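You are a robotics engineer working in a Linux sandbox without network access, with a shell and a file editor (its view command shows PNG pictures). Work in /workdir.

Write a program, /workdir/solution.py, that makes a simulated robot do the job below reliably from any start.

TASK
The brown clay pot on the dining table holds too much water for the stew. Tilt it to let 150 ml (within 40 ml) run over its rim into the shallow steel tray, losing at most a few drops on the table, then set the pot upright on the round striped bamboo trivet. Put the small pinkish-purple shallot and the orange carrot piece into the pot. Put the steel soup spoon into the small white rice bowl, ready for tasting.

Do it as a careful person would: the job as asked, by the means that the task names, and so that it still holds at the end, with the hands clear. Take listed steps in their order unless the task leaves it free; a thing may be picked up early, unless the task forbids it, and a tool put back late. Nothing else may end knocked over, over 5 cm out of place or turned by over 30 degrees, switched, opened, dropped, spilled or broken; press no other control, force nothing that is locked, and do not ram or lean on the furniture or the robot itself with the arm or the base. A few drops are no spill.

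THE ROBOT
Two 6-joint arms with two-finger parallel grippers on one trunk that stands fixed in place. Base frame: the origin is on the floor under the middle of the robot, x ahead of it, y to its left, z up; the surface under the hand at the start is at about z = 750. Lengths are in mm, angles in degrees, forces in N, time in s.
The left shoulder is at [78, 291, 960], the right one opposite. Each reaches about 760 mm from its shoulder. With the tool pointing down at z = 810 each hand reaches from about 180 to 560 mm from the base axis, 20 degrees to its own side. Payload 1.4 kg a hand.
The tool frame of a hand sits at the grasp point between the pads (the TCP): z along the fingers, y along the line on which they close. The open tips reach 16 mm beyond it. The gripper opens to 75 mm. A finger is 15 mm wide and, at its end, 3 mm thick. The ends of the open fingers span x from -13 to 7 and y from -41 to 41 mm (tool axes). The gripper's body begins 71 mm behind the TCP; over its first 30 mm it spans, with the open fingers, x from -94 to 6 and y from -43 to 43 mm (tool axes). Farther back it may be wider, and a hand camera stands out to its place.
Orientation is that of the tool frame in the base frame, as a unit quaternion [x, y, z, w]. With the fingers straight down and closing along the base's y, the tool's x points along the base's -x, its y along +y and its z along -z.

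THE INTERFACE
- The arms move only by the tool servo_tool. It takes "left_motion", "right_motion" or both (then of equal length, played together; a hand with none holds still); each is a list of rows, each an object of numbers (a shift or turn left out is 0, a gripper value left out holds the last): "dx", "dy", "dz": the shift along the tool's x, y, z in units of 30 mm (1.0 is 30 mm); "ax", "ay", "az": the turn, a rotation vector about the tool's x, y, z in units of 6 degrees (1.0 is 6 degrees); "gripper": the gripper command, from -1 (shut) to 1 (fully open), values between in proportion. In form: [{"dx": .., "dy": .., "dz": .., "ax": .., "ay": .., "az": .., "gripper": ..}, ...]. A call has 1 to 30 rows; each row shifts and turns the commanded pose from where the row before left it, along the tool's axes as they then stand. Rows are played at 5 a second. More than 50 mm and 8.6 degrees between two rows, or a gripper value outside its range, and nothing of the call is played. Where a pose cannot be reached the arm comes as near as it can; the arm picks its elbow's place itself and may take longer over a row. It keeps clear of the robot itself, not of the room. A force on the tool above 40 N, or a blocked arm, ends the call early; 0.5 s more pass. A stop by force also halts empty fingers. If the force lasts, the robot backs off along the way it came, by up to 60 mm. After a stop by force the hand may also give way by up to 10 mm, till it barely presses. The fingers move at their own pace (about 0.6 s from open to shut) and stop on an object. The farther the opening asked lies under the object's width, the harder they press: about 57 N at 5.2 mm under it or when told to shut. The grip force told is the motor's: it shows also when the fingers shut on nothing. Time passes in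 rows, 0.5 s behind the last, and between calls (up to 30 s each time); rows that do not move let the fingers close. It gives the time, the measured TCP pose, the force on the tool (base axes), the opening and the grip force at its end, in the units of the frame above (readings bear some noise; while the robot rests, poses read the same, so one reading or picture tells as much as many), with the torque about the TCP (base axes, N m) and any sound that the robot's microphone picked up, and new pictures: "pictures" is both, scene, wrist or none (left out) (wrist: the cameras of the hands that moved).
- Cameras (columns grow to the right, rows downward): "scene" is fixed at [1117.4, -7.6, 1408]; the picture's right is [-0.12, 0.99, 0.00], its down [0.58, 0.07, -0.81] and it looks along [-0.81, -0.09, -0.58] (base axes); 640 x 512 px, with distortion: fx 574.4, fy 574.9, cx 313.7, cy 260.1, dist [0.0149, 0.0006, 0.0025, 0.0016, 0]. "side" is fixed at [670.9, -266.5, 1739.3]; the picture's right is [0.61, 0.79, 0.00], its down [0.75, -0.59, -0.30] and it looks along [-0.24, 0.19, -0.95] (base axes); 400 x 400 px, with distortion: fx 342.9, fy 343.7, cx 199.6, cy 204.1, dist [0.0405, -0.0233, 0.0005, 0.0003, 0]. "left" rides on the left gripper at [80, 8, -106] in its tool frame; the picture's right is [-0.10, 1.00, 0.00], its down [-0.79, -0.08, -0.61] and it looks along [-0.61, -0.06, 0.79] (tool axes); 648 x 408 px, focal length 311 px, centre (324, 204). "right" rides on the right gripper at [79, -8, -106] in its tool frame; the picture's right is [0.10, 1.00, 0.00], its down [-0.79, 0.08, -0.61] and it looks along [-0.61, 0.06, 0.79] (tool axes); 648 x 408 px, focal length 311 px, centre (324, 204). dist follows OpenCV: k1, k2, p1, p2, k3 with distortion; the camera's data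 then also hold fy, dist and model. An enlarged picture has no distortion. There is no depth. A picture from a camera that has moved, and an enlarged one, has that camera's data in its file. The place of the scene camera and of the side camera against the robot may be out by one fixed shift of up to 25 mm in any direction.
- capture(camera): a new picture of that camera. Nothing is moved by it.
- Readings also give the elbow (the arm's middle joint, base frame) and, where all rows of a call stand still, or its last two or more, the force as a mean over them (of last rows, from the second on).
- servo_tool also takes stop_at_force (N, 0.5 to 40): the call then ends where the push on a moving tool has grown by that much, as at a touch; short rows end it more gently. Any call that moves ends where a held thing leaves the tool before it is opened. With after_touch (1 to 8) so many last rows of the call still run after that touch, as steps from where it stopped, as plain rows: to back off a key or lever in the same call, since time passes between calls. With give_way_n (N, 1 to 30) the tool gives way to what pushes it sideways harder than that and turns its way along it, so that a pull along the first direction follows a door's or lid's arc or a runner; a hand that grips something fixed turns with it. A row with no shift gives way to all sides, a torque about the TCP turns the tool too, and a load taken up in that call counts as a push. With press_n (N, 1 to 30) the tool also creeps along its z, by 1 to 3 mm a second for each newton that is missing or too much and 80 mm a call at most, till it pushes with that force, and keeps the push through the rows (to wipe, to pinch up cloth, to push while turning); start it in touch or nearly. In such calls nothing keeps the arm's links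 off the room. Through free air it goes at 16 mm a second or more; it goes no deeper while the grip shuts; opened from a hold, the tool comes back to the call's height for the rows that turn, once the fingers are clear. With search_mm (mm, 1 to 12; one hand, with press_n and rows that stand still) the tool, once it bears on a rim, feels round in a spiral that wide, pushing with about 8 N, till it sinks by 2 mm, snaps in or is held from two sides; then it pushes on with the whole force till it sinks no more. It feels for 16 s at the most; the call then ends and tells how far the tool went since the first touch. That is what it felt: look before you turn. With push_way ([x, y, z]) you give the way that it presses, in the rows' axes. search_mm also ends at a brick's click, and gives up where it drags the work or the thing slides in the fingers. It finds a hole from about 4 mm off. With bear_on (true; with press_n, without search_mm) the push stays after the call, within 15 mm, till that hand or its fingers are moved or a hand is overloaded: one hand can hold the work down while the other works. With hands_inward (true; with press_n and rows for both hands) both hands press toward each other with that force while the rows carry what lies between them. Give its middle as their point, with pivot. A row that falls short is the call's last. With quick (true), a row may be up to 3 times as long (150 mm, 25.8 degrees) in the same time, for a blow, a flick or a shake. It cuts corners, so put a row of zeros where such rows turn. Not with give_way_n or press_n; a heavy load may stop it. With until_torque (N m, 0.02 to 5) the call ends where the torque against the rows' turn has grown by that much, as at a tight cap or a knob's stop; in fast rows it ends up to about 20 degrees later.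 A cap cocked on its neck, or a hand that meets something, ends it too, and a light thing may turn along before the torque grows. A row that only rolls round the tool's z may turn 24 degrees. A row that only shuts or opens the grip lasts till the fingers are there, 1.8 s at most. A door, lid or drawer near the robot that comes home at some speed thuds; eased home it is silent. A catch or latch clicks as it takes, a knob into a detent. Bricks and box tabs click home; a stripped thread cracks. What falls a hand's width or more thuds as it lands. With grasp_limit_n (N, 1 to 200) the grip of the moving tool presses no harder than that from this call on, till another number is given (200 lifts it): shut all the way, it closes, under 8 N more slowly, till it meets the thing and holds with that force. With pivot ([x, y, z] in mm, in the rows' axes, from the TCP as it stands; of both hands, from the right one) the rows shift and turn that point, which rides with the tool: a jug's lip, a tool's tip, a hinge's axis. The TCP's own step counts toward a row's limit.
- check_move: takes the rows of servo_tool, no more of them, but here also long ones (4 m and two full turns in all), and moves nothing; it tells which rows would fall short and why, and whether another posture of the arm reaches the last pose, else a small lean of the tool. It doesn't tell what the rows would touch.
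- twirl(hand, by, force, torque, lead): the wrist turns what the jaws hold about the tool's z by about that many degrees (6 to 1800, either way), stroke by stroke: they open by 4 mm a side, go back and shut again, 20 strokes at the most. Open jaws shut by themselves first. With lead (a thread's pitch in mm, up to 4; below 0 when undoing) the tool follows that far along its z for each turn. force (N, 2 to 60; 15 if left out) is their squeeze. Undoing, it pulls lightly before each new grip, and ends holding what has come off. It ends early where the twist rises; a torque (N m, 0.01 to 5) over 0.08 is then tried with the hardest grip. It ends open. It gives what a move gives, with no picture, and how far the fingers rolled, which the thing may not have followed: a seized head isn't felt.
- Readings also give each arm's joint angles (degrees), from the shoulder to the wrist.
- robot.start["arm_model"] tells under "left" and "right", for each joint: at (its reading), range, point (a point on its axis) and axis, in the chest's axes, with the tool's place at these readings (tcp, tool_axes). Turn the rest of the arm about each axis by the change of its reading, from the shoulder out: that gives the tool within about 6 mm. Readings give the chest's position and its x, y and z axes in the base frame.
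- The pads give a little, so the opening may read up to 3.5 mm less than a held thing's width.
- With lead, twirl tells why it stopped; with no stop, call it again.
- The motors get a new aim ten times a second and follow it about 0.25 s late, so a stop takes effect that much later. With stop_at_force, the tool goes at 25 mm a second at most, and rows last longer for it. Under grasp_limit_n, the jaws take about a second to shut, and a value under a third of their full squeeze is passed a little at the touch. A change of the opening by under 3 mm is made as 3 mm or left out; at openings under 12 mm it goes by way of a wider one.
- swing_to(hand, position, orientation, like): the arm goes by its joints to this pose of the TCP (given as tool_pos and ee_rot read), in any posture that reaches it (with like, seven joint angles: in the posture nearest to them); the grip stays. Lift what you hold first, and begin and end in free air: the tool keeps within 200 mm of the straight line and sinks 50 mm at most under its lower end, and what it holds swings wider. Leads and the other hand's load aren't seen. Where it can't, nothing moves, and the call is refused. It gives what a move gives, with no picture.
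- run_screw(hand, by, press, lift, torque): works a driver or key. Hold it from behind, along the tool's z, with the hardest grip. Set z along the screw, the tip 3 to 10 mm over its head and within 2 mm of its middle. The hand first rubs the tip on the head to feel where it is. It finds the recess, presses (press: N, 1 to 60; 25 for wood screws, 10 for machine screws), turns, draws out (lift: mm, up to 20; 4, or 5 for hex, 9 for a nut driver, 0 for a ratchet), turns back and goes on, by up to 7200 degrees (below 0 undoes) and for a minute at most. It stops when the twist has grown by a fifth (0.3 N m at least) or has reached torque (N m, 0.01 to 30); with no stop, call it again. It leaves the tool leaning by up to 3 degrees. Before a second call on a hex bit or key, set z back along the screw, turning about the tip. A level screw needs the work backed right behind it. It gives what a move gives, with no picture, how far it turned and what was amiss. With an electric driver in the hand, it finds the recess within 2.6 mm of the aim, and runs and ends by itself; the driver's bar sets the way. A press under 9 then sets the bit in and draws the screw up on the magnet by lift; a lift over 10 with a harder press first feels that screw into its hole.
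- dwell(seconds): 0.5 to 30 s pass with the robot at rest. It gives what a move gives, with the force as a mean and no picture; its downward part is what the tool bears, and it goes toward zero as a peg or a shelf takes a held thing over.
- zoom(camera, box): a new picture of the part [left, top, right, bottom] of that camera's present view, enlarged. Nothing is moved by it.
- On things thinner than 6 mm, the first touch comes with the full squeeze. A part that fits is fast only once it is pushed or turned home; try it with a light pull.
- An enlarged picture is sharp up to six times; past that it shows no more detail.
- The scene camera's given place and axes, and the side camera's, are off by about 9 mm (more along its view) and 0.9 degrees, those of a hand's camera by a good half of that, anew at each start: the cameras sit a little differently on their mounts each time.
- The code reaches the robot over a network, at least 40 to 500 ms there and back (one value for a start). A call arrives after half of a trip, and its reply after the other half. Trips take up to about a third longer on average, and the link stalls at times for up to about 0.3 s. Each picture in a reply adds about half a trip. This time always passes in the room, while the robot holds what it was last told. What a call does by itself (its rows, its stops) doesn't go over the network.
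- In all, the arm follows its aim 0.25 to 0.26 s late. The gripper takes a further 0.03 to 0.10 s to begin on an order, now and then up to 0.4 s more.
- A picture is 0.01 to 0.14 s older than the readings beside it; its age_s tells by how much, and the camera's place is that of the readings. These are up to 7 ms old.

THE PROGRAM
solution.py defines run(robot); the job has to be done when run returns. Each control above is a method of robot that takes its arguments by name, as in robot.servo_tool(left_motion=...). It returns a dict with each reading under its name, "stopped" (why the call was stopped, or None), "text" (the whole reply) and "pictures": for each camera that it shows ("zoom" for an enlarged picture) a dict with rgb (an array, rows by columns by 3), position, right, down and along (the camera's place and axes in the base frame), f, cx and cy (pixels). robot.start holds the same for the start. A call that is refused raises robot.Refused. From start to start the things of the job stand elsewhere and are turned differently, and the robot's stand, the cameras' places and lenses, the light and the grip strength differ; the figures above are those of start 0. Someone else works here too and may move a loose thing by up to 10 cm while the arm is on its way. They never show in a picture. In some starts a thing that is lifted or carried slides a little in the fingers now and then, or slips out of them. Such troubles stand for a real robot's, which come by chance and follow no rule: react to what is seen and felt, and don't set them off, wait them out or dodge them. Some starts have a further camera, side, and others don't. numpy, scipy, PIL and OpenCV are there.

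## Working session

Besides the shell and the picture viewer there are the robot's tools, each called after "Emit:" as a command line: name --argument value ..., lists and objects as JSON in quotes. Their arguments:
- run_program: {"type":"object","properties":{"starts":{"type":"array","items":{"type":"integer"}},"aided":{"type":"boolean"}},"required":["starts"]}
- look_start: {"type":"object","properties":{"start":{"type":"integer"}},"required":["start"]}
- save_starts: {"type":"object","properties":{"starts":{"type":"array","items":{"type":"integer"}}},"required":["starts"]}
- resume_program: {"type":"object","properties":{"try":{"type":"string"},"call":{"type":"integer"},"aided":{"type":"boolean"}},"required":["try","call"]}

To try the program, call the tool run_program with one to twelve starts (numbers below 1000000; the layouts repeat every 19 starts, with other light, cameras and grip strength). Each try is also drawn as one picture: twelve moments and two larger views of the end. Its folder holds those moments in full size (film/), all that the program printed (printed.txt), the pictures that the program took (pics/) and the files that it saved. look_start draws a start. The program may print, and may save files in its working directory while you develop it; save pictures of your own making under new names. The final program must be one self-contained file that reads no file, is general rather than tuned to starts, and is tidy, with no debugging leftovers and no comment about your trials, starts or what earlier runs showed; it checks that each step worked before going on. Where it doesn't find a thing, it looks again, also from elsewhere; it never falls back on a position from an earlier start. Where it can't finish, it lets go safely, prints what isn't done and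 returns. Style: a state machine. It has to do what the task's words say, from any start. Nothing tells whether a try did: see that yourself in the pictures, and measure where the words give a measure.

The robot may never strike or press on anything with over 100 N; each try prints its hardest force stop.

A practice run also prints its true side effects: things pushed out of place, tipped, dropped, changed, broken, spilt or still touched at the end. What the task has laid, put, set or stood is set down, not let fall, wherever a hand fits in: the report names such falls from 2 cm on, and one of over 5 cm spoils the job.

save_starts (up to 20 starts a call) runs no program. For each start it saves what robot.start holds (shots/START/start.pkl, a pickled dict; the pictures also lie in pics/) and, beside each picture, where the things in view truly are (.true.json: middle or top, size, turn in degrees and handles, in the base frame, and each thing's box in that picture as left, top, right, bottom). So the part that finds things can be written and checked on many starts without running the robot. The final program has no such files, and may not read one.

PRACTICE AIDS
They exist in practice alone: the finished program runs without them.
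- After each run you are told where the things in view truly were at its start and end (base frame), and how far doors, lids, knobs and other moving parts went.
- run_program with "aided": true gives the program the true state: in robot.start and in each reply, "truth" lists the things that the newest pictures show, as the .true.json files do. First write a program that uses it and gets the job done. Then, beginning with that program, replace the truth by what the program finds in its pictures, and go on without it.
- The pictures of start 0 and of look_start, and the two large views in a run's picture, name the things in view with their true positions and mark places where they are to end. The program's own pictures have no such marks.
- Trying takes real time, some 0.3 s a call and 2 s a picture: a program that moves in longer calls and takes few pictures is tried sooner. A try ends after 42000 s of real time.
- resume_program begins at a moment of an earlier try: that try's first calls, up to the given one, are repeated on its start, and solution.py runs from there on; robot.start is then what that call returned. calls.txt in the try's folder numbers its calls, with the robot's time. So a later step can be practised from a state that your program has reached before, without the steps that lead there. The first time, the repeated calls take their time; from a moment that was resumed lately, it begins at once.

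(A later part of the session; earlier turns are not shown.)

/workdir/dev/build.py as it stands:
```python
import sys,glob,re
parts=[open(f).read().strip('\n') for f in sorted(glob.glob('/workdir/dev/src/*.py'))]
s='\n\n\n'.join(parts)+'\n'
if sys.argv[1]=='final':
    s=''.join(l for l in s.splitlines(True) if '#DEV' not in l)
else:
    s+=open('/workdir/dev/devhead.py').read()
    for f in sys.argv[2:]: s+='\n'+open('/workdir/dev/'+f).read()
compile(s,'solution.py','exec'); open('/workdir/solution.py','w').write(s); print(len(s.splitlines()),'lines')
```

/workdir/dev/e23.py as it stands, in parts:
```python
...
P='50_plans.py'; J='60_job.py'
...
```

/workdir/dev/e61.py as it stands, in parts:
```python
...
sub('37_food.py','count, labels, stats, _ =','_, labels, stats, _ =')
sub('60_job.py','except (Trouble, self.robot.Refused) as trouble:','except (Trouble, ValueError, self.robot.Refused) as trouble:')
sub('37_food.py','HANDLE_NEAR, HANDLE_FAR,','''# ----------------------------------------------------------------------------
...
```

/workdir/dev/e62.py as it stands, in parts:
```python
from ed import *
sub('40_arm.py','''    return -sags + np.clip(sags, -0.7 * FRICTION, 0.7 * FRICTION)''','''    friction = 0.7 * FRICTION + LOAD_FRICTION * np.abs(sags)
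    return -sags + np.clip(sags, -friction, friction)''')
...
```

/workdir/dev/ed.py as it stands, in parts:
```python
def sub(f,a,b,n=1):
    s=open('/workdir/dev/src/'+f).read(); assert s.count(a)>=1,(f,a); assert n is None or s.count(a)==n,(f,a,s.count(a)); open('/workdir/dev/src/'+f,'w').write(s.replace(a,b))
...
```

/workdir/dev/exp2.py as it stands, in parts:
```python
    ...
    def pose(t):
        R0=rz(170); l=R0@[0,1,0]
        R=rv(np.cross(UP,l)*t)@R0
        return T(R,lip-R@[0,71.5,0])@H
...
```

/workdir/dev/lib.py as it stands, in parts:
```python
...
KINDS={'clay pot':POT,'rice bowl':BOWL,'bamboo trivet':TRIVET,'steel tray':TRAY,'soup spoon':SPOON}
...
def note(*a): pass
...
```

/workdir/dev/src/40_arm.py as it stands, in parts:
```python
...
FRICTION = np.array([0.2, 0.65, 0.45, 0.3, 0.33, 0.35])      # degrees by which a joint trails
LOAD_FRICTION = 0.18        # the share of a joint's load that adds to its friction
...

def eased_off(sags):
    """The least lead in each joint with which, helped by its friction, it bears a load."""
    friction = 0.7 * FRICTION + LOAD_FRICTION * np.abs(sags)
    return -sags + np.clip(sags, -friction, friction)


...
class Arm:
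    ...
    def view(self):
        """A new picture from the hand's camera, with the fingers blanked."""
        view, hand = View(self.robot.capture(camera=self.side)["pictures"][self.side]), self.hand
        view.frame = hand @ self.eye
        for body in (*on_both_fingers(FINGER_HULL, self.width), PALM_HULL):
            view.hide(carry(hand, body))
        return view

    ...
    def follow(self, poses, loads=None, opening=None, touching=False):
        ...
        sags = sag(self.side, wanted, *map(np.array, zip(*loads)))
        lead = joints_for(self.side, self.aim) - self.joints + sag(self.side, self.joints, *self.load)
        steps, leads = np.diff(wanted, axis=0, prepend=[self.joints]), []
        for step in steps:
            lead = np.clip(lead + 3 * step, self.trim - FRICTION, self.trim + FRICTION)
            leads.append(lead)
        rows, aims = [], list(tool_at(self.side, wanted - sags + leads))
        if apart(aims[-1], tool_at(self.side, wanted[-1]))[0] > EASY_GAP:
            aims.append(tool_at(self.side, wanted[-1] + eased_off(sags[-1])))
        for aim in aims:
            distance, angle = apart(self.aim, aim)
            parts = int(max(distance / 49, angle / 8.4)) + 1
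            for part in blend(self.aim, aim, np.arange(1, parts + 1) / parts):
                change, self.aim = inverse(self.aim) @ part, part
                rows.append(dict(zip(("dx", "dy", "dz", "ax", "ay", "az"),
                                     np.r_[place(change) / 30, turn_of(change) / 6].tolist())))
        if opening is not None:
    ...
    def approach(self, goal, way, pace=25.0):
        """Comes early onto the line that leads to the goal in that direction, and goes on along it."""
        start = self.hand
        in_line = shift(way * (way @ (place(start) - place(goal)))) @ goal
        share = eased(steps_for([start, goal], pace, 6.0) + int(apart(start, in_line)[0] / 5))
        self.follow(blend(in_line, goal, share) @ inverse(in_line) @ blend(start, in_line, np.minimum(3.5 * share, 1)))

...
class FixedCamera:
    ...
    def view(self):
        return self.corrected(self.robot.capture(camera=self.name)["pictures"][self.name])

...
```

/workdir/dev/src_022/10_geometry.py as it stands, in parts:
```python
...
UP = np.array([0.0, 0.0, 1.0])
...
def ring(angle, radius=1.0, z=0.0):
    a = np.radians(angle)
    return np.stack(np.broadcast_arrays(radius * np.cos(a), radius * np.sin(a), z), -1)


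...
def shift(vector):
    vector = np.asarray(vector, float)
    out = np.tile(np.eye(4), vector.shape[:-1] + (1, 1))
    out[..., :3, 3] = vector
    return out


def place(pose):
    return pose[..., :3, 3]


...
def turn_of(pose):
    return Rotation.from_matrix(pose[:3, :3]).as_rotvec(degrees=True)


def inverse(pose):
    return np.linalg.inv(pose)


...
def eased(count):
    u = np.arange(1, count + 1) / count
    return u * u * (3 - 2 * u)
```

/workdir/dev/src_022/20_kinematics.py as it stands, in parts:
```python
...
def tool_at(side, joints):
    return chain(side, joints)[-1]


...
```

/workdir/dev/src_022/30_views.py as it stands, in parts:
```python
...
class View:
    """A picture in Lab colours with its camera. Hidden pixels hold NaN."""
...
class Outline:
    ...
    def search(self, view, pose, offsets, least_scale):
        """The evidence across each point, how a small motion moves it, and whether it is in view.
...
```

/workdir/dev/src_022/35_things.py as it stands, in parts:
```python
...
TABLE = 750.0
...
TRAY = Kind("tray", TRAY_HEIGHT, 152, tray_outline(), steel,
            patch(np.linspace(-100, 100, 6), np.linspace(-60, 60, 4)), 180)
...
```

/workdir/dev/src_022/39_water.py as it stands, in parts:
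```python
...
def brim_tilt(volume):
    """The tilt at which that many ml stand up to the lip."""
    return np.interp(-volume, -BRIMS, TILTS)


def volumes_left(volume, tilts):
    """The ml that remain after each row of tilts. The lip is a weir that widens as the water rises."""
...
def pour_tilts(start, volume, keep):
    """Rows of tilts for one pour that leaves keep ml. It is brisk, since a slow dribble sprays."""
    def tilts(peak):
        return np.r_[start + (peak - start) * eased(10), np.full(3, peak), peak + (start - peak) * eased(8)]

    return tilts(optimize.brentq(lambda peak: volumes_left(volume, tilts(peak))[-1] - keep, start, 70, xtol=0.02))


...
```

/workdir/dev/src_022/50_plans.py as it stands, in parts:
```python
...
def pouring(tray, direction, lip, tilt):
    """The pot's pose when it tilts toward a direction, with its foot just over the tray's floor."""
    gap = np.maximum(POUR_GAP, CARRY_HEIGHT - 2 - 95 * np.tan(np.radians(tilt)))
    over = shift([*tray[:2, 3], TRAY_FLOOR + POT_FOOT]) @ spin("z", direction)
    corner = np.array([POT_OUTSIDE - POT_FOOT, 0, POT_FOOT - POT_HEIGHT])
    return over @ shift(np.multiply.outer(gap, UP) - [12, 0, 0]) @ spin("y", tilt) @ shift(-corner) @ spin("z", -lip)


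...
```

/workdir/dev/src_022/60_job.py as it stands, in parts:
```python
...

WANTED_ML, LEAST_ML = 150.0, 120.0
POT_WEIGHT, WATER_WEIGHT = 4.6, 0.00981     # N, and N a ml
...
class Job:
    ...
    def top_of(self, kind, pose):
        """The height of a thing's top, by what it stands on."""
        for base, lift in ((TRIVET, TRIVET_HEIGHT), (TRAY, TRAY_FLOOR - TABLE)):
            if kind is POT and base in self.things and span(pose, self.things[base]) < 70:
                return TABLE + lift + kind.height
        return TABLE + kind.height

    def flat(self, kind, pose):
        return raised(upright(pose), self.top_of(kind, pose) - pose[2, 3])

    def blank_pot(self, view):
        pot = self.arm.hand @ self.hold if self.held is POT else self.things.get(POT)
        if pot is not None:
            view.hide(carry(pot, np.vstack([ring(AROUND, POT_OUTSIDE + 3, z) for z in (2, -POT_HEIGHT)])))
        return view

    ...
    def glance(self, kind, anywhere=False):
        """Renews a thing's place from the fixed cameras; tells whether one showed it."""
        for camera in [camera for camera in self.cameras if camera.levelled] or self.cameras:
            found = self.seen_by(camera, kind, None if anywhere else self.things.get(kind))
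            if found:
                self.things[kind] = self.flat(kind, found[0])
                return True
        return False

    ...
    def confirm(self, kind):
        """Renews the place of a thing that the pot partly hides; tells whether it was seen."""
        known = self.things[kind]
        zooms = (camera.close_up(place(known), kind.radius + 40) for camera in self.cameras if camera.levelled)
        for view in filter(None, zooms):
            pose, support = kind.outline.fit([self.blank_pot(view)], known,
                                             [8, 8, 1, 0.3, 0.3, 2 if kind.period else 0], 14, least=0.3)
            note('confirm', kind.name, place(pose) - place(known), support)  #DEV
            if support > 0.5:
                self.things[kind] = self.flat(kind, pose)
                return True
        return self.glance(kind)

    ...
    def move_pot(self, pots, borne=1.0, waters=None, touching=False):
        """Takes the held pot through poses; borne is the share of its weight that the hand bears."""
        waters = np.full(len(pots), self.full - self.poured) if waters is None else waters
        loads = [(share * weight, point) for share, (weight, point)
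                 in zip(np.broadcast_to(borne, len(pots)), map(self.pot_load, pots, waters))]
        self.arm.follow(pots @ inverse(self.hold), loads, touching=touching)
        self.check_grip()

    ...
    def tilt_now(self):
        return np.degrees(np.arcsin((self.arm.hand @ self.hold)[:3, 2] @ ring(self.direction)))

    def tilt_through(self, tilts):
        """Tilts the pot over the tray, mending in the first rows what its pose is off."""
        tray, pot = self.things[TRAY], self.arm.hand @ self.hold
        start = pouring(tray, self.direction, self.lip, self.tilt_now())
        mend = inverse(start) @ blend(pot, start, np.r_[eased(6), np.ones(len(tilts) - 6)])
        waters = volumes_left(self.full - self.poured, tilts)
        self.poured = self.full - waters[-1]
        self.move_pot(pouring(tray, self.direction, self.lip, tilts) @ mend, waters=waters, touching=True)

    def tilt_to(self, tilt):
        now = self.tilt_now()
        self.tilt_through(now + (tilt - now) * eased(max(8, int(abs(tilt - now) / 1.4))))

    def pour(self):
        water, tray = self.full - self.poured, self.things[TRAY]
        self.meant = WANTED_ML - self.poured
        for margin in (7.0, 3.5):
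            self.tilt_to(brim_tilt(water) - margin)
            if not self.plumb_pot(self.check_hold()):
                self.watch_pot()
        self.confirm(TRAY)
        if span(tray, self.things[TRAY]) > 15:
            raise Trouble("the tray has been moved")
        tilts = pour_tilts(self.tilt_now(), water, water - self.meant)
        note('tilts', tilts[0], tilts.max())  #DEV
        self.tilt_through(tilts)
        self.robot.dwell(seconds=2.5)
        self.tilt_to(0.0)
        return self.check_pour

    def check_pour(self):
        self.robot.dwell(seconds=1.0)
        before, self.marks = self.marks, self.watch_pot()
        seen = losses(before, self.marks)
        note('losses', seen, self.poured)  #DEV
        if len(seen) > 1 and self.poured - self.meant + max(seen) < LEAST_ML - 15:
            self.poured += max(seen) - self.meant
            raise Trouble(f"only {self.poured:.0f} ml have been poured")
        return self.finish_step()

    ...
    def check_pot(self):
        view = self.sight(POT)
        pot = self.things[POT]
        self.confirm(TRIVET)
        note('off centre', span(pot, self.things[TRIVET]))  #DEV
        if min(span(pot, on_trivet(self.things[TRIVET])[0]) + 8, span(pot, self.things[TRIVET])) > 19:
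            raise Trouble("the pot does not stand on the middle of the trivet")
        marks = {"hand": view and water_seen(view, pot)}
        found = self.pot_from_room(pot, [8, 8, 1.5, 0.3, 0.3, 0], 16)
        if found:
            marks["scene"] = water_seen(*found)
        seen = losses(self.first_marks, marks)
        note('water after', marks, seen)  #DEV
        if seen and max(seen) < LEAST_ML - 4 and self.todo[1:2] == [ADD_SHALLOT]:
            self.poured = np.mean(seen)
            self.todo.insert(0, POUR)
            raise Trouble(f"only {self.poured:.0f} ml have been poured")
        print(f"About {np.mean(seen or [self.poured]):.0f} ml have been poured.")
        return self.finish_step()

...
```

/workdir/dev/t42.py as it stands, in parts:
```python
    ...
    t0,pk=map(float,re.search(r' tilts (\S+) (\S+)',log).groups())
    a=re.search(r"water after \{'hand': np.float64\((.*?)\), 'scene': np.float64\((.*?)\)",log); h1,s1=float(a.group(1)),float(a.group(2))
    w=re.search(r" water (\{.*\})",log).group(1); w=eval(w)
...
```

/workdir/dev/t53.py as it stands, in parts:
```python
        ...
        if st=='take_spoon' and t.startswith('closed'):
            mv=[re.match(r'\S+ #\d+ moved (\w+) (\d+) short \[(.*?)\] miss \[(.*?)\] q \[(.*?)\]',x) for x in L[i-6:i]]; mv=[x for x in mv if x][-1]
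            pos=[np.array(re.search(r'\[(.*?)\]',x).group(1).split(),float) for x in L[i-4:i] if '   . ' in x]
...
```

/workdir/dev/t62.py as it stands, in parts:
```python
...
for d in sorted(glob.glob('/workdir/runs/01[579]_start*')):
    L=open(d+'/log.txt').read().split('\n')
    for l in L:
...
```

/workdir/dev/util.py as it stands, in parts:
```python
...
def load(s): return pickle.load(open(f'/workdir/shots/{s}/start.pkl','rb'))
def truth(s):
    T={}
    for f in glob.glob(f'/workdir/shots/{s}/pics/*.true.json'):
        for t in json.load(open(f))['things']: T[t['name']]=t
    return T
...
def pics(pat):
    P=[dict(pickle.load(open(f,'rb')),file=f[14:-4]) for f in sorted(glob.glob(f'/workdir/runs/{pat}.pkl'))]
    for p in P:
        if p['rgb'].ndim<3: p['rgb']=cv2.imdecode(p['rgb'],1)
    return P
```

```bash
cd /workdir/dev; cat > t63.py <<'EOF'
from lib import *
import re
rows=[]
def arr(s): return np.array(s.split(),float)
for d in sorted(glob.glob('/workdir/runs/0[12][04579 2]_start*')):
    if not os.path.exists(d+'/log.txt') or int(d.split('/')[-1][:3])<14: continue
    L=[l for l in open(d+'/log.txt').read().replace('np.float64','').split('\n') if '   . ' not in l]
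    T=[i for i,l in enumerate(L) if ' tilts ' in l]; W=[l for l in L if 'water after' in l]
    if len(T)!=1 or not W: continue
    i=T[0]; seen=arr(re.search(r'\[(.*?)\]$',W[0])[1])
    if not len(seen): continue
    t0,pk=arr(L[i].split('tilts')[1])
    pl=[arr(l.split('plumb')[1]) for l in L[i-10:i] if 'plumb' in l and 'None' not in l]
    mv=[l for l in L[i-12:i] if 'moved' in l][-2:]
    sh=[arr(re.search(r'short \[(.*?)\]',l)[1]) for l in mv]; q=arr(re.search(r' q \[(.*?)\]',mv[-1])[1]); side=mv[-1].split()[3]
    q0=arr(re.search(r' q \[(.*?)\]',mv[0])[1])
    di=[l for l in L[:i] if ' direction ' in l][-1].split(); di=float(di[3])
    def dt(s):
        A,B=tool_at(side,q),tool_at(side,q+s)
        return turn_of(B@inverse(A))@np.cross(UP,ring(di))
    w=float([l for l in L[:i] if ' hold ' in l][-1].split()[-1])
    ho=[arr(re.search(r'\] \[(.*?)\]',l)[1]) for l in L[i:] if ' hold ' in l][0]
    after=[l for l in L[i:] if ' plumb ' in l or ' watch ' in l][0]
    if len(pl)<2: continue
    rows.append((os.path.basename(d),seen.mean(),np.ptp(seen),t0,pk,pl[-2][0]-pl[-2][1],pl[-1][0]-pl[-1][1],dt(sh[0]),dt(sh[1]),w,di,*q[[1,3,4,5]],ho[0]))
print('run amount ptp t0 peak inn1 inn2 short1 short2 width dir q1 q3 q4 q5 dhold')
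for r in sorted(rows,key=lambda r:r[1]): print(r[0][:3],r[0][9:],' '.join(f'{x:6.1f}' for x in r[1:]))
A=np.array([r[1:] for r in rows]); new=np.array([int(r[0][:3])>=17 for r in rows])
print(A[new,0].mean(),A[new,0].std(),A[~new,0].mean(),A[~new,0].std())
y=A[:,0]-np.where(new,A[new,0].mean(),A[~new,0].mean())
print([round(np.corrcoef(y,A[:,k])[0,1],2) for k in range(1,A.shape[1])])
pickle.dump(rows,open('t63.pkl','wb'))
EOF
python3 t63.py
```

```text
run amount ptp t0 peak inn1 inn2 short1 short2 width dir q1 q3 q4 q5 dhold
022 511  115.7   13.6   14.1   30.8   -0.7   -1.4    0.9    1.0    6.4  130.0   33.0   21.0   77.0  -52.0    0.4
022 508  122.9   15.3   14.6   30.6    1.2   -1.2    0.2    0.5    2.8  100.0    8.0   14.0   94.0  -17.0    0.1
015 443  124.7   21.0   14.4   30.0    0.7   -0.7    0.5    0.7    2.9   50.0   16.0   26.0  107.0   18.0   -0.3
015 433  126.1    5.6   15.4   30.1    0.4    0.1    0.4    0.8    2.9   70.0   19.0   19.0  100.0   -5.0   -0.4
015 427  130.5    0.8   15.6   30.4   -0.2   -0.2    0.4    0.5    5.4  250.0   30.0   10.0  105.0   43.0    0.1
017 471  130.5   19.2   15.1   30.6   -0.0   -0.1    0.7    0.8    3.0   60.0   13.0   12.0  105.0    5.0   -0.1
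019 488  130.8   13.0   15.4   30.6   -0.6   -0.3    0.7    0.4    2.7  140.0   43.0   35.0   82.0  -50.0    0.0
020 499  133.3    9.6   14.4   30.6   -0.9   -1.3    0.2    0.5    2.8  150.0   40.0   38.0   78.0  -65.0    0.0
015 440  137.6    5.8   15.2   30.1    0.6   -0.6    0.1    0.4    2.8  290.0   26.0   23.0   80.0    6.0   -0.1
022 506  137.8    8.0   16.2   30.7    0.4   -0.9    0.9   -0.7    2.9  300.0   35.0   30.0   70.0  -12.0   -0.2
015 445  137.9    5.6   15.2   30.4    0.4   -0.9    0.1    0.1    2.7  160.0   37.0   32.0   69.0  -75.0   -0.0
022 509  138.2    5.2   15.6   30.6    0.8   -0.3    0.3    0.2    3.0   70.0   15.0    5.0   99.0   -7.0   -0.0
019 485  138.8    3.1   15.8   30.6    0.5   -0.1    0.3    0.1    2.9  100.0   12.0   16.0  100.0  -12.0    0.0
015 442  140.0    4.1   15.2   30.2   -0.4   -0.2    0.6    0.6    2.8  150.0   36.0   35.0   78.0  -64.0   -0.1
022 507  140.2    8.1   15.2   30.7   -3.3   -0.2    0.5    0.5    2.8  150.0   44.0   35.0   79.0  -55.0    0.1
017 461  141.0    2.7   14.7   30.8    0.3   -1.2    0.5    0.6    2.7  150.0   40.0   37.0   78.0  -66.0    0.2
015 451  141.7   16.0   14.4   30.2    0.8   -1.2    0.1    0.4    2.8  100.0    8.0   12.0   94.0  -18.0   -0.3
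015 437  141.7    5.1   15.4   30.0   -0.4   -0.6    0.0    0.1    2.7  160.0   35.0   32.0   59.0  -83.0    0.0
020 498  142.0    2.8   14.7   30.5    1.2   -1.5    0.0    0.1    2.7  100.0   31.0   24.0   97.0  -19.0    0.0
019 484  142.1    2.0   15.6   30.5    0.0   -0.1   -0.0    0.4    6.6   80.0   14.0   12.0  102.0   -4.0    0.2
020 496  142.2    6.2   15.7   30.6    0.0   -0.5    0.0    0.1    2.7  310.0   19.0   27.0   69.0  -19.0   -0.3
015 449  142.2    9.0   15.2   30.2    0.9   -0.8    0.2    0.4    2.7  290.0   41.0   37.0   77.0   -2.0   -0.5
022 543  142.5    6.7   16.5   30.6    0.2    0.3    0.1    0.0    2.7  270.0   23.0    3.0   88.0   15.0    0.1
020 505  142.9   11.7   14.9   30.5   -0.1   -0.4    0.6    0.7    2.6  260.0   30.0   13.0   92.0   23.0   -0.1
017 467  142.9    5.9   15.4   30.6   -0.2    0.1    0.5    0.4    3.4  250.0   34.0   15.0   96.0   31.0   -0.3
022 503  143.1   11.3   14.9   30.5    0.4   -1.3    0.1    0.1    7.0   80.0   15.0    8.0  103.0   -4.0   -0.2
019 491  143.1    2.1   15.3   30.7   -0.9   -0.5    0.7    0.5    2.7  150.0   42.0   31.0   64.0  -63.0    0.1
017 470  143.7    3.7   16.3   30.9   -0.2   -0.2    0.3    0.2    6.8  100.0    9.0   11.0   99.0  -18.0    0.3
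020 500  144.0    2.6   15.1   30.6    0.3   -0.6    0.8    0.4    2.7   50.0   15.0   23.0  110.0   20.0    0.1
022 504  144.4    1.4   16.0   30.8   -0.3   -0.0   -0.1    0.0    2.8  100.0    6.0   14.0  100.0  -11.0    0.1
019 486  144.5    7.8   15.5   30.5   -0.1   -0.0    0.1    0.5    2.8  260.0   28.0    4.0   93.0   23.0    0.3
019 481  144.5   12.7   15.3   30.7   -0.5   -0.9    0.4    0.5    3.7  210.0   40.0   30.0  115.0   67.0   -0.4
017 464  145.5   24.9   16.0   30.7   -1.0    0.2   -0.1    0.3    2.7  160.0   36.0   32.0   75.0  -74.0    0.0
017 456  145.6    1.4   15.5   30.6   -0.7   -0.1    0.1    0.4    2.8  210.0   37.0   32.0  106.0   66.0   -0.3
019 479  145.7    7.7   15.8   30.8   -0.1   -0.3    0.1    0.3    2.7  100.0   30.0   24.0   99.0  -18.0   -0.3
020 502  145.7   11.0   14.8   30.4   -0.5   -1.2    0.1    0.1    2.6  160.0   38.0   35.0   75.0  -72.0   -0.1
019 482  146.3    0.6   15.3   30.6   -0.6   -0.2    0.4    0.5    2.8   70.0   41.0   35.0  108.0   10.0    0.4
020 494  146.4    2.3   16.0   30.8   -1.8    0.1    0.5    0.3    2.7  210.0   34.0   29.0  108.0   67.0   -0.2
017 472  146.8    9.1   15.1   30.7   -0.1   -0.5    0.4    0.8    2.8  150.0   43.0   26.0   57.0  -64.0   -0.0
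020 497  147.4    2.9   15.2   30.7    1.0   -1.1    0.4    0.1    2.8  290.0   25.0   22.0   80.0    7.0   -0.4
019 493  147.8   24.7   15.3   30.5   -0.1   -0.1    0.5    0.7    5.0   60.0   18.0   21.0  103.0   14.0   -0.0
020 524  147.8    5.8   15.5   30.7   -0.0   -0.5    0.3    0.0    3.5  260.0   30.0   12.0   91.0   23.0   -0.3
022 512  147.8    1.5   15.8   30.9   -0.4   -0.1    0.3    0.5    6.1   60.0   17.0   23.0  108.0   15.0   -0.0
022 529  148.2   30.6   15.0   30.4   -0.1   -2.1   -0.8   -0.8    2.9  290.0   14.0   -4.0   76.0    6.0   -0.2
020 501  148.2    3.2   15.9   30.5   -0.3   -0.2   -0.2   -0.0    2.9  300.0   38.0   24.0   70.0  -11.0    0.1
015 439  149.1   11.6   15.4   30.4    0.0   -0.7    0.1    0.3    2.9  310.0   18.0   27.0   69.0  -18.0   -0.3
022 562  149.4    0.2   15.6   30.7   -1.0   -0.1   -0.0    0.2    2.7  270.0   20.0   -5.0   90.0   15.0    0.4
015 429  149.6   19.1   15.1   30.1   -0.3   -0.3    0.3    0.4    2.7  250.0   34.0   18.0   95.0   31.0   -0.1
017 463  149.9    9.4   15.6   30.4   -0.6   -0.4    0.4    0.2    7.0  310.0   37.0   22.0   62.0  -22.0    0.4
017 459  150.0    5.8   15.3   30.7    0.8   -0.9    0.1    0.2    2.8  290.0   18.0   -1.0   82.0   10.0    0.0
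020 510  150.3    1.9   15.1   30.6    0.2   -0.7   -0.4    0.5    2.7  300.0   12.0    1.0   68.0   -5.0   -0.1
022 514  151.2    5.2   15.8   30.5    0.2   -0.3   -0.6   -0.1    2.6  110.0   49.0   36.0   97.0  -24.0   -0.1
019 492  151.4   16.1   14.9   30.9    1.1   -1.3    0.2    0.3    2.8  300.0   14.0   24.0   73.0  -12.0    0.1
017 458  151.5   26.5   15.5   30.8    0.3   -0.5   -0.4    0.3    2.8  300.0   13.0    2.0   70.0   -3.0   -0.1
019 487  151.7    4.2   15.5   30.6    0.8   -0.7   -0.1    0.3    6.8  300.0   31.0   22.0   68.0  -12.0   -0.2
017 462  156.4    1.4   15.3   30.7   -0.1   -0.8    0.2    0.3    2.9   50.0   14.0   27.0  107.0   20.0    0.1
015 444  160.1    4.6   15.5   30.2   -0.6   -0.5   -0.0    0.3    5.3   60.0   34.0   19.0  118.0   18.0   -0.0
020 495  165.7    7.5   15.8   30.5   -1.1   -0.3   -0.7   -0.1    2.8  100.0   38.0    8.0  101.0  -12.0   -0.3
017 457  170.3    8.9   16.1   30.4    0.3    0.2   -0.1   -0.0    2.7  100.0   36.0    8.0  101.0  -13.0    0.3
144.6359574468085 8.799243659367127 140.10000000000002 9.655252672336788
[np.float64(-0.11), np.float64(0.41), np.float64(-0.06), np.float64(-0.06), np.float64(0.16), np.float64(-0.52), np.float64(-0.4), np.float64(-0.06), np.float64(0.17), np.float64(0.11), np.float64(-0.15), np.float64(0.03), np.float64(0.17), np.float64(-0.05)]
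```

```bash
cd /workdir/dev; python3 - <<'EOF'
import pickle,numpy as np
np.set_printoptions(precision=2,suppress=True)
rows=pickle.load(open('t63.pkl','rb')); A=np.array([r[1:] for r in rows]); old=np.array([int(r[0][:3])<17 for r in rows])*1.0
y=A[:,0]; F=dict(old=old,inn1=A[:,4],inn2=A[:,5],s1=A[:,6],s2=A[:,7],sm=(A[:,6]+A[:,7])/2,t0=A[:,2]-15.4,pk=A[:,3]-30.6)
for keys in (['old'],['old','s2'],['old','sm'],['old','sm','inn2'],['old','s1','s2','inn1','inn2'],['old','t0'],['old','sm','t0']):
    X=np.column_stack([np.ones(len(y))]+[F[k] for k in keys]); c=np.linalg.lstsq(X,y,rcond=None)[0]; r=y-X@c
    se=r.std(ddof=len(c))*np.sqrt(np.diag(np.linalg.inv(X.T@X)))
    print(keys,c,se,'sd',r.std(ddof=len(c)).round(1),'min/max',r.min().round(),r.max().round())
EOF
python3 - <<'EOF'
import sys; sys.path.insert(0,'/workdir/dev')
from lib import *
t=pour_tilts(15.4,488,338); print(t.max(), [round(488-volumes_left(488,t+d)[-1],1) for d in (-1,0,1)])
EOF
```

```text
['old'] [144.64  -4.54] [1.33 2.95] sd 9.1 min/max -29.0 26.0
['old', 's2'] [147.91  -3.09 -11.76] [1.58 2.76 3.54] sd 8.4 min/max -20.0 22.0
['old', 'sm'] [148.57  -3.22 -16.66] [1.4  2.53 3.49] sd 7.8 min/max -20.0 21.0
['old', 'sm', 'inn2'] [151.39  -2.88 -18.04   4.8 ] [1.79 2.43 3.4  2.01] sd 7.5 min/max -16.0 17.0
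['old', 's1', 's2', 'inn1', 'inn2'] [150.76  -2.87 -10.99  -6.85  -0.79   4.23] [1.95 2.52 3.27 3.79 1.45 2.18] sd 7.6 min/max -16.0 18.0
['old', 't0'] [144.57  -2.73   7.98] [1.22 2.76 2.3 ] sd 8.4 min/max -19.0 20.0
['old', 'sm', 't0'] [147.84  -2.36 -13.71   4.85] [1.4  2.48 3.64 2.23] sd 7.5 min/max -16.0 18.0
30.61999400182351 [np.float64(131.7), np.float64(150.0), np.float64(167.9)]
```

```bash
cd /workdir/dev; cat > e63.py <<'EOF'
from ed import *
sub('60_job.py','''    def tilt_through(self, tilts):
        """Tilts the pot over the tray, mending in the first rows what its pose is off."""''','''    def tilt_through(self, tilts, trailing=0.0):
        """Tilts the pot over the tray, ahead by what the arm trails; the first rows mend what its pose is off."""''')
sub('60_job.py','self.move_pot(pouring(tray, self.direction, self.lip, tilts) @ mend,','self.move_pot(pouring(tray, self.direction, self.lip, tilts + trailing) @ mend,')
sub('60_job.py','''    def tilt_to(self, tilt):
        now = self.tilt_now()
        self.tilt_through(now + (tilt - now) * eased(max(8, int(abs(tilt - now) / 1.4))))
''','''    def tilt_to(self, tilt):
        """Returns the degrees by which the pot stays short of that tilt."""
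        now = self.tilt_now()
        self.tilt_through(now + (tilt - now) * eased(max(8, int(abs(tilt - now) / 1.4))))
        return tilt - self.tilt_now()
''')
sub('60_job.py','''        water, tray = self.full - self.poured, self.things[TRAY]
        self.meant''','''        water, tray, shorts = self.full - self.poured, self.things[TRAY], []
        self.meant''')
sub('60_job.py','            self.tilt_to(brim_tilt(water) - margin)\n','            shorts.append(self.tilt_to(brim_tilt(water) - margin))\n')
sub('60_job.py','''        note('tilts', tilts[0], tilts.max())  #DEV
        self.tilt_through(tilts)''','''        note('trailing', shorts)  #DEV
        note('tilts', tilts[0], tilts.max())  #DEV
        self.tilt_through(tilts, np.clip(np.mean(shorts), -1.0, 1.0))''')
sub('60_job.py','''    def blank_pot(self, view):''','''    def settled(self, kind, pose, view):
        """A far camera tells the direction of a thing better than its distance, which the height gives."""
        ray = place(pose) - place(view.frame)
        return self.flat(kind, shift(ray * (self.top_of(kind, pose) - pose[2, 3]) / ray[2]) @ pose)

    def blank_pot(self, view):''')
sub('60_job.py','self.things[kind] = self.flat(kind, found[0])','self.things[kind] = self.settled(kind, *found)')
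sub('60_job.py','''            if support > 0.5:
                self.things[kind] = self.flat(kind, pose)''','''            if support > 0.5:
                self.things[kind] = self.settled(kind, pose, view)''')
sub('60_job.py','if seen and max(seen) < LEAST_ML - 4 and','if seen and np.mean(seen) < LEAST_ML and')
sub('60_job.py','WANTED_ML, LEAST_ML = 150.0, 120.0','WANTED_ML, LEAST_ML = 150.0, 116.0')
sub('60_job.py','max(seen) < LEAST_ML - 15','max(seen) < LEAST_ML - 11')
EOF
python3 e63.py
cat > t64.py <<'EOF'
# fixed-camera places after the tie: vertical vs along-ray, against the true start places
from lib import *
import re
from collections import defaultdict
def true_of(d):
    for f in ('report.txt','result.txt','printed.txt'):
        if os.path.exists(d+'/'+f): print(f,end=' ')
print(os.listdir('/workdir/runs/022_start503')[:400:25], [f for f in os.listdir('/workdir/runs/022_start503') if not f.endswith('pkl')])
T={}
for s in range(19):
    t=truth(s); T[s]={KINDS[n].name:np.array(t[n]['centre'][:2]) for n in KINDS if n in t}
E=defaultdict(list)
for d in sorted(glob.glob('/workdir/runs/0[12][0279]_start*')):
    if not os.path.exists(d+'/log.txt') or int(d.split('/')[-1][:3])<17: continue
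    s=int(d.split('start')[-1])%19; tied=False; done=set()
    for l in open(d+'/log.txt'):
        if 'STATE lift_pot' in l: tied=True
        m=re.match(r'\S+ #(\d+) zoomed (\w+) (trivet|tray|rice bowl|spoon) \[(.*?)\] (\S+) (\S+) (\S+)',l)
        if not(tied and m) or float(m[7])<0.74 or m[3] in done: continue
        done.add(m[3]); P=pics(os.path.basename(d)+f'/p{int(m[1]):03d}_z*')[0]; eye=place(P['correction'][m[2]]@View(P).frame)
        p=np.array(m[4].split(),float); k=next(k for k in KINDS.values() if k.name==m[3]); ray=p-eye
        q=p+ray*(TABLE+k.height-p[2])/ray[2]
        if m[3] in T[s] and np.linalg.norm(p[:2]-T[s][m[3]])<40: E[m[3]].append(np.r_[p[:2]-T[s][m[3]],q[:2]-T[s][m[3]],p[2]-TABLE-k.height])
for k,v in E.items():
    v=np.array(v); print(k,len(v),'mean',v.mean(0),'sd',v.std(0),'max',np.linalg.norm(v[:,:2],axis=1).max().round(),np.linalg.norm(v[:,2:4],axis=1).max().round())
EOF
python3 t64.py
```

```text
['p082_scene.pkl', 'p012_zscene.pkl', 'p089_left.pkl', 'p007_scene.pkl'] ['log.txt', 'film', 'calls.txt', 'solution.py', 'printed.txt', 'pics', 'film.png']
tray 47 mean [-0.04  2.73  0.98  3.19 -1.43] sd [6.36 3.25 6.44 2.85 1.95] max 16.0 18.0
rice bowl 48 mean [-0.31  3.71  1.08  2.37 -2.25] sd [5.59 2.93 5.7  2.65 1.38] max 21.0 18.0
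spoon 48 mean [ 1.52  2.88  1.75  2.81 -0.31] sd [5.35 3.53 5.33 3.53 0.2 ] max 14.0 14.0
trivet 39 mean [ 2.09  2.57  2.11  2.17 -0.1 ] sd [6.27 5.12 5.72 3.61 4.31] max 25.0 14.0
```

```bash
cd /workdir/dev; cat > x_short.py <<'EOF'
def setup(job,robot):
    plain=job.tilt_through; first=[True]
    def short(tilts,trailing=0.0):
        if tilts.max()>25 and first[0]:
            first[0]=False; trailing-=2.6
        plain(tilts,trailing)
    job.tilt_through=short
EOF
python3 build.py dev x_short.py
```

```text
2170 lines
```

Emit:
run_program --starts '[511,503,508,497]' --aided true

```text
start 511: the program ran to its end; ended at 214 s after 165 calls; force stops 0; side effects: none; picture: runs/023_start511/film.png
truly, at the start (base frame, mm): clay pot middle [477.0, -13.0, 780.0], turned -100.0 degrees; steel tray middle [442.0, -298.0, 759.0], turned -138.0 degrees; bamboo trivet middle [317.0, 218.0, 754.0], turned -172.0 degrees; shallot middle [516.0, 220.0, 778.0], turned 79.0 degrees; carrot piece middle [520.0, 179.0, 775.0], turned 90.0 degrees; soup spoon middle [301.0, 27.0, 754.0], turned -154.0 degrees; rice bowl middle [520.0, 190.0, 782.0], turned 90.0 degrees; yellow mango middle [320.0, 400.0, 778.0], turned 160.0 degrees; dinner plate middle [480.0, 470.0, 760.0], turned 90.0 degrees
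truly, at the end (base frame, mm): clay pot middle [314.0, 220.0, 788.0], turned -122.0 degrees; steel tray middle [442.0, -298.0, 759.0], turned -138.0 degrees; bamboo trivet middle [317.0, 218.0, 754.0], turned -172.0 degrees; shallot middle [339.0, 219.0, 777.0], turned 20.0 degrees; carrot piece middle [290.0, 223.0, 775.0], turned -2.0 degrees; soup spoon middle [542.0, 208.0, 796.0], turned -149.0 degrees; rice bowl middle [518.0, 193.0, 782.0], turned 87.0 degrees; yellow mango middle [320.0, 400.0, 778.0], turned 160.0 degrees; yellow mango middle [310.0, 680.0, 778.0], turned 100.0 degrees; knotted fruit bag middle [443.0, 670.0, 790.0], turned 89.0 degrees; dinner plate middle [480.0, 470.0, 760.0], turned 90.0 degrees; baby food flask middle [557.0, 790.0, 882.0], turned 90.0 degrees
Trouble: only 99 ml have been poured.
About 143 ml have been poured.
The job is done.

start 503: the program ran to its end; ended at 216 s after 179 calls; force stops 0; side effects: none; picture: runs/023_start503/film.png
truly, at the start (base frame, mm): clay pot middle [470.0, 40.0, 780.0], turned 90.0 degrees; steel tray middle [442.0, -235.0, 759.0], turned -21.0 degrees; bamboo trivet middle [300.0, 273.0, 754.0], turned 106.0 degrees; shallot middle [516.0, 270.0, 778.0], turned 79.0 degrees; carrot piece middle [520.0, 229.0, 775.0], turned 90.0 degrees; soup spoon middle [298.0, 53.0, 754.0], turned 56.0 degrees; rice bowl middle [520.0, 240.0, 782.0], turned 90.0 degrees; yellow mango middle [320.0, 450.0, 778.0], turned 160.0 degrees; dinner plate middle [480.0, 520.0, 760.0], turned 90.0 degrees
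truly, at the end (base frame, mm): clay pot middle [295.0, 276.0, 788.0], turned 65.0 degrees; steel tray middle [442.0, -235.0, 759.0], turned -21.0 degrees; bamboo trivet middle [300.0, 273.0, 754.0], turned 106.0 degrees; shallot middle [314.0, 277.0, 776.0], turned 8.0 degrees; carrot piece middle [273.0, 278.0, 775.0], turned 18.0 degrees; soup spoon middle [542.0, 227.0, 795.0], turned 147.0 degrees; rice bowl middle [519.0, 240.0, 782.0], turned 88.0 degrees; yellow mango middle [320.0, 450.0, 778.0], turned 160.0 degrees; dinner plate middle [480.0, 520.0, 760.0], turned 90.0 degrees; knotted fruit bag middle [443.0, 720.0, 790.0], turned 89.0 degrees
Trouble: only 102 ml have been poured.
Trouble: the right hand did not get where it was sent.
About 152 ml have been poured.
The job is done.

start 508: the program ran to its end; ended at 219 s after 165 calls; force stops 0; side effects: none; picture: runs/023_start508/film.png
truly, at the start (base frame, mm): clay pot middle [393.0, 47.0, 780.0], turned -172.0 degrees; steel tray middle [378.0, -233.0, 759.0], turned 12.0 degrees; bamboo trivet middle [266.0, 247.0, 754.0], turned 91.0 degrees; shallot middle [466.0, 270.0, 778.0], turned 79.0 degrees; carrot piece middle [470.0, 229.0, 775.0], turned 90.0 degrees; soup spoon middle [240.0, -20.0, 754.0], turned 90.0 degrees; rice bowl middle [470.0, 240.0, 782.0], turned 90.0 degrees; yellow mango middle [270.0, 450.0, 778.0], turned 160.0 degrees; dinner plate middle [430.0, 520.0, 760.0], turned 90.0 degrees; white basket middle [640.0, 380.0, 778.0], turned 90.0 degrees
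truly, at the end (base frame, mm): clay pot middle [262.0, 251.0, 788.0], turned -121.0 degrees; steel tray middle [378.0, -233.0, 759.0], turned 12.0 degrees; bamboo trivet middle [266.0, 247.0, 754.0], turned 91.0 degrees; shallot middle [279.0, 255.0, 776.0], turned 18.0 degrees; carrot piece middle [239.0, 246.0, 775.0], turned 0.0 degrees; soup spoon middle [493.0, 250.0, 796.0], turned -160.0 degrees; rice bowl middle [468.0, 240.0, 782.0], turned 85.0 degrees; yellow mango middle [270.0, 450.0, 778.0], turned 160.0 degrees; dinner plate middle [430.0, 520.0, 760.0], turned 90.0 degrees; yellow mango middle [260.0, 730.0, 778.0], turned 100.0 degrees; knotted fruit bag middle [393.0, 720.0, 790.0], turned 89.0 degrees
Trouble: only 84 ml have been poured.
About 149 ml have been poured.
The job is done.

start 497: the program ran to its end; ended at 316 s after 211 calls; force stops 0; side effects: none; picture: runs/023_start497/film.png
truly, at the start (base frame, mm): clay pot middle [529.0, 37.0, 780.0], turned 92.0 degrees; steel tray middle [473.0, -237.0, 759.0], turned 21.0 degrees; bamboo trivet middle [332.0, 292.0, 754.0], turned -86.0 degrees; shallot middle [566.0, 270.0, 778.0], turned 79.0 degrees; carrot piece middle [570.0, 229.0, 775.0], turned 90.0 degrees; soup spoon middle [394.0, 11.0, 754.0], turned 106.0 degrees; rice bowl middle [570.0, 240.0, 782.0], turned 90.0 degrees; yellow mango middle [370.0, 450.0, 778.0], turned 160.0 degrees; dinner plate middle [530.0, 520.0, 760.0], turned 90.0 degrees
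truly, at the end (base frame, mm): clay pot middle [336.0, 291.0, 788.0], turned 152.0 degrees; steel tray middle [472.0, -236.0, 759.0], turned 20.0 degrees; bamboo trivet middle [332.0, 292.0, 754.0], turned -86.0 degrees; shallot middle [364.0, 285.0, 777.0], turned 31.0 degrees; carrot piece middle [311.0, 299.0, 775.0], turned 159.0 degrees; soup spoon middle [592.0, 230.0, 797.0], turned 158.0 degrees; rice bowl middle [561.0, 240.0, 782.0], turned 91.0 degrees; yellow mango middle [370.0, 450.0, 778.0], turned 160.0 degrees; yellow mango middle [360.0, 730.0, 778.0], turned 100.0 degrees; dinner plate middle [530.0, 520.0, 760.0], turned 90.0 degrees; knotted fruit bag middle [493.0, 720.0, 790.0], turned 89.0 degrees
Trouble: only 102 ml have been poured.
Trouble: the pot had to be set down again.
About 154 ml have been poured.
The job is done.
```

```bash
cd /workdir/dev; grep -v -e '   \. ' -e truth -e '^left' -e '^ri' ../runs/023_start503/log.txt | sed 's/np.float64//g; s/\(\.[0-9][0-9]\)[0-9]*/\1/g' | grep -B12 -A14 "did not get" | cut -c1-170; grep -H -e trailing -e "water after" ../runs/023_*/log.txt | sed 's/np.float64//g; s/\(\.[0-9]\)[0-9]*/\1/g' | cut -c18-130; grep -H "gap [7-9][0-9] " ../runs/023_*/log.txt | sed 's/short.*miss/miss/' | cut -c9-150
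```

```text
67.5 #67 moved right 10 short [-0.   0.4  0.4 -0.2  0.2 -0.1] miss [-0.6 -2.4 -6.1] q [62. 66. 43. 40. 95. 12.] gap 6 0
67.5 #68 at rim [ 1.4 -0.4 -0.3] 0.58
68.9 #69 moved right 3 short [-0.   0.1 -0.2  0.5 -0.  -0.2] miss [-0.1 -1.6 -0.4] q [62. 67. 44. 40. 95. 12.] gap 9 0
70.6 #70 closed 2.90
70.6 #70 STATE lift_pot
73.7 #71 moved right 12 short [ 0.  -1.6 -0.1 -1.  -0.6  0.3] miss [ 2.5  8.5 17.9] q [61. 66. 42. 43. 94. 13.] gap 69 1
73.7 #71 STATE level_pot
73.7 #72 hold [ -3.1  67.2 -20. ] [-2.4  1.3 -0. ] 0.92 2.90
73.7 #73 room [ 2.9  1.2 -0. ] 3.13 0.48
73.7 #73 align right [-1.5 -4.7  0. ] 10.30
73.7 #73 plumb 7.79 2.85 7.55
76.0 #74 moved right 7 short [-0.  -1.6 -1.1 -1.2 -0.6  0.3] miss [ 5.4 13.4 22.9] q [60. 57. 60. 31. 92. 13.] gap 79 1
76.8 #75 TROUBLE the right hand did not get where it was sent
76.8 #75 STATE recover
77.6 #76 STATE level_pot
77.6 #77 hold [ -3.3  68.1 -19.3] [0.3 0.  0. ] 0.96 2.90
77.6 #78 room [-10.6  13.5   9. ] 1.85 0.38
77.6 #78 align right [ 2.   4.8 -0. ] 24.80
77.6 #78 plumb 1.06 6.23 1.62
79.9 #79 moved right 7 short [ 0.  -0.9 -0.5 -1.2 -0.3  0.6] miss [ 3.5  9.1 12.7] q [60. 55. 62. 35. 93. 12.] gap 61 1
79.9 #79 STATE carry_to_tray
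79.9 #81 zoomed scene tray [ 448.6 -233.   767.8] 158.74 0.76 0.91
79.9 #81 direction 70.00 -88.74 -0.07
79.9 #81 carry [0 -64.71] -0.15
86.4 #82 moved right 27 short [-0.1  0.3 -0.2 -0.3 -0.1  0.1] miss [ 1.8 -0.5 -0.2] q [-13.  12. 132.   5.  88.   5.] gap 52 0
86.4 #83 hold [ -5.3  69.9 -16.8] [ 0.  -0.3  0. ] 0.96 2.90
86.4 #84 room [4.2 3.7 8.2] 1.32 0.86
497/log.txt:45.4 #39 trailing [-0.0 0.1]
497/log.txt:116.0 #86 water after {'hand': (392.3), 'scene': (379.6)} [103.7 100.4]
497/log.txt:160.8 #113 trailing [0.3 0.3]
497/log.txt:229.4 #159 water after {'hand': (340.5), 'scene': (328.0)} [155.4 152.2]
503/log.txt:36.1 #41 trailing [0.4 0.4]
503/log.txt:62.4 #61 water after {'hand': (390.4), 'scene': (385.7)} [102.0 102.9]
503/log.txt:92.3 #90 trailing [0.4 0.7]
503/log.txt:133.8 #125 water after {'hand': (340.9), 'scene': (336.9)} [150.9 152.4]
508/log.txt:38.5 #41 trailing [0.1 0.0]
508/log.txt:65.3 #61 water after {'hand': (417.1), 'scene': (394.1)} [91.3 76.9]
508/log.txt:106.7 #91 trailing [0.5 0.6]
508/log.txt:134.7 #111 water after {'hand': (344.8), 'scene': (337.5)} [147.8 149.1]
511/log.txt:33.9 #39 trailing [0.6 0.6]
511/log.txt:59.6 #59 water after {'hand': (400.7), 'scene': (376.9)} [105.5 92.0]
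511/log.txt:98.1 #89 trailing [0.3 0.7]
511/log.txt:124.9 #109 water after {'hand': (357.0), 'scene': (331.7)} [150.7 135.8]
023_start497/log.txt:140.6 #98 moved right 12 miss [ 3.9  7.4 18. ] q [ 66.  64.  48.  44. 115.  48.] gap 77 1
023_start503/log.txt:26.0 #30 moved right 6 miss [0.6 2.6 9.6] q [ 29.  54.  64.  34.  70. -23.] gap 72 0
023_start503/log.txt:76.0 #74 moved right 7 miss [ 5.4 13.4 22.9] q [60. 57. 60. 31. 92. 13.] gap 79 1
023_start511/log.txt:86.0 #78 moved right 6 miss [ 0.3  3.3 11.1] q [ 59.  58.  53.  50. 100.  33.] gap 73 0
```

```bash
cd /workdir/dev; cat > e64.py <<'EOF'
from ed import *
sub('40_arm.py','''def eased_off(sags):
    """The least lead in each joint with which, helped by its friction, it bears a load."""
    friction = 0.7 * FRICTION + LOAD_FRICTION * np.abs(sags)''','''def eased_off(sags, lifting=True):
    """The least lead with which a joint, helped by its friction, bears a load. One that was lifting can yield more."""
    friction = 0.7 * FRICTION + lifting * LOAD_FRICTION * np.abs(sags)''')
sub('40_arm.py','''            aims.append(tool_at(self.side, wanted[-1] + eased_off(sags[-1])))''','''            lifting = (lead - self.trim) * sags[-1] < 0
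            aims.append(tool_at(self.side, wanted[-1] + self.trim + eased_off(sags[-1], lifting)))''')
EOF
python3 e64.py; cp -r src src_024; python3 build.py dev; awk 'length>120 && !/#DEV/{print FILENAME":"FNR}' src/*.py; python3 -c "print([(n,n%19) for n in (581,600,522,523,533,530,527,513,515,516,517,518)])"
```

```text
2163 lines
[(581, 11), (600, 11), (522, 9), (523, 10), (533, 1), (530, 17), (527, 14), (513, 0), (515, 2), (516, 3), (517, 4), (518, 5)]
```

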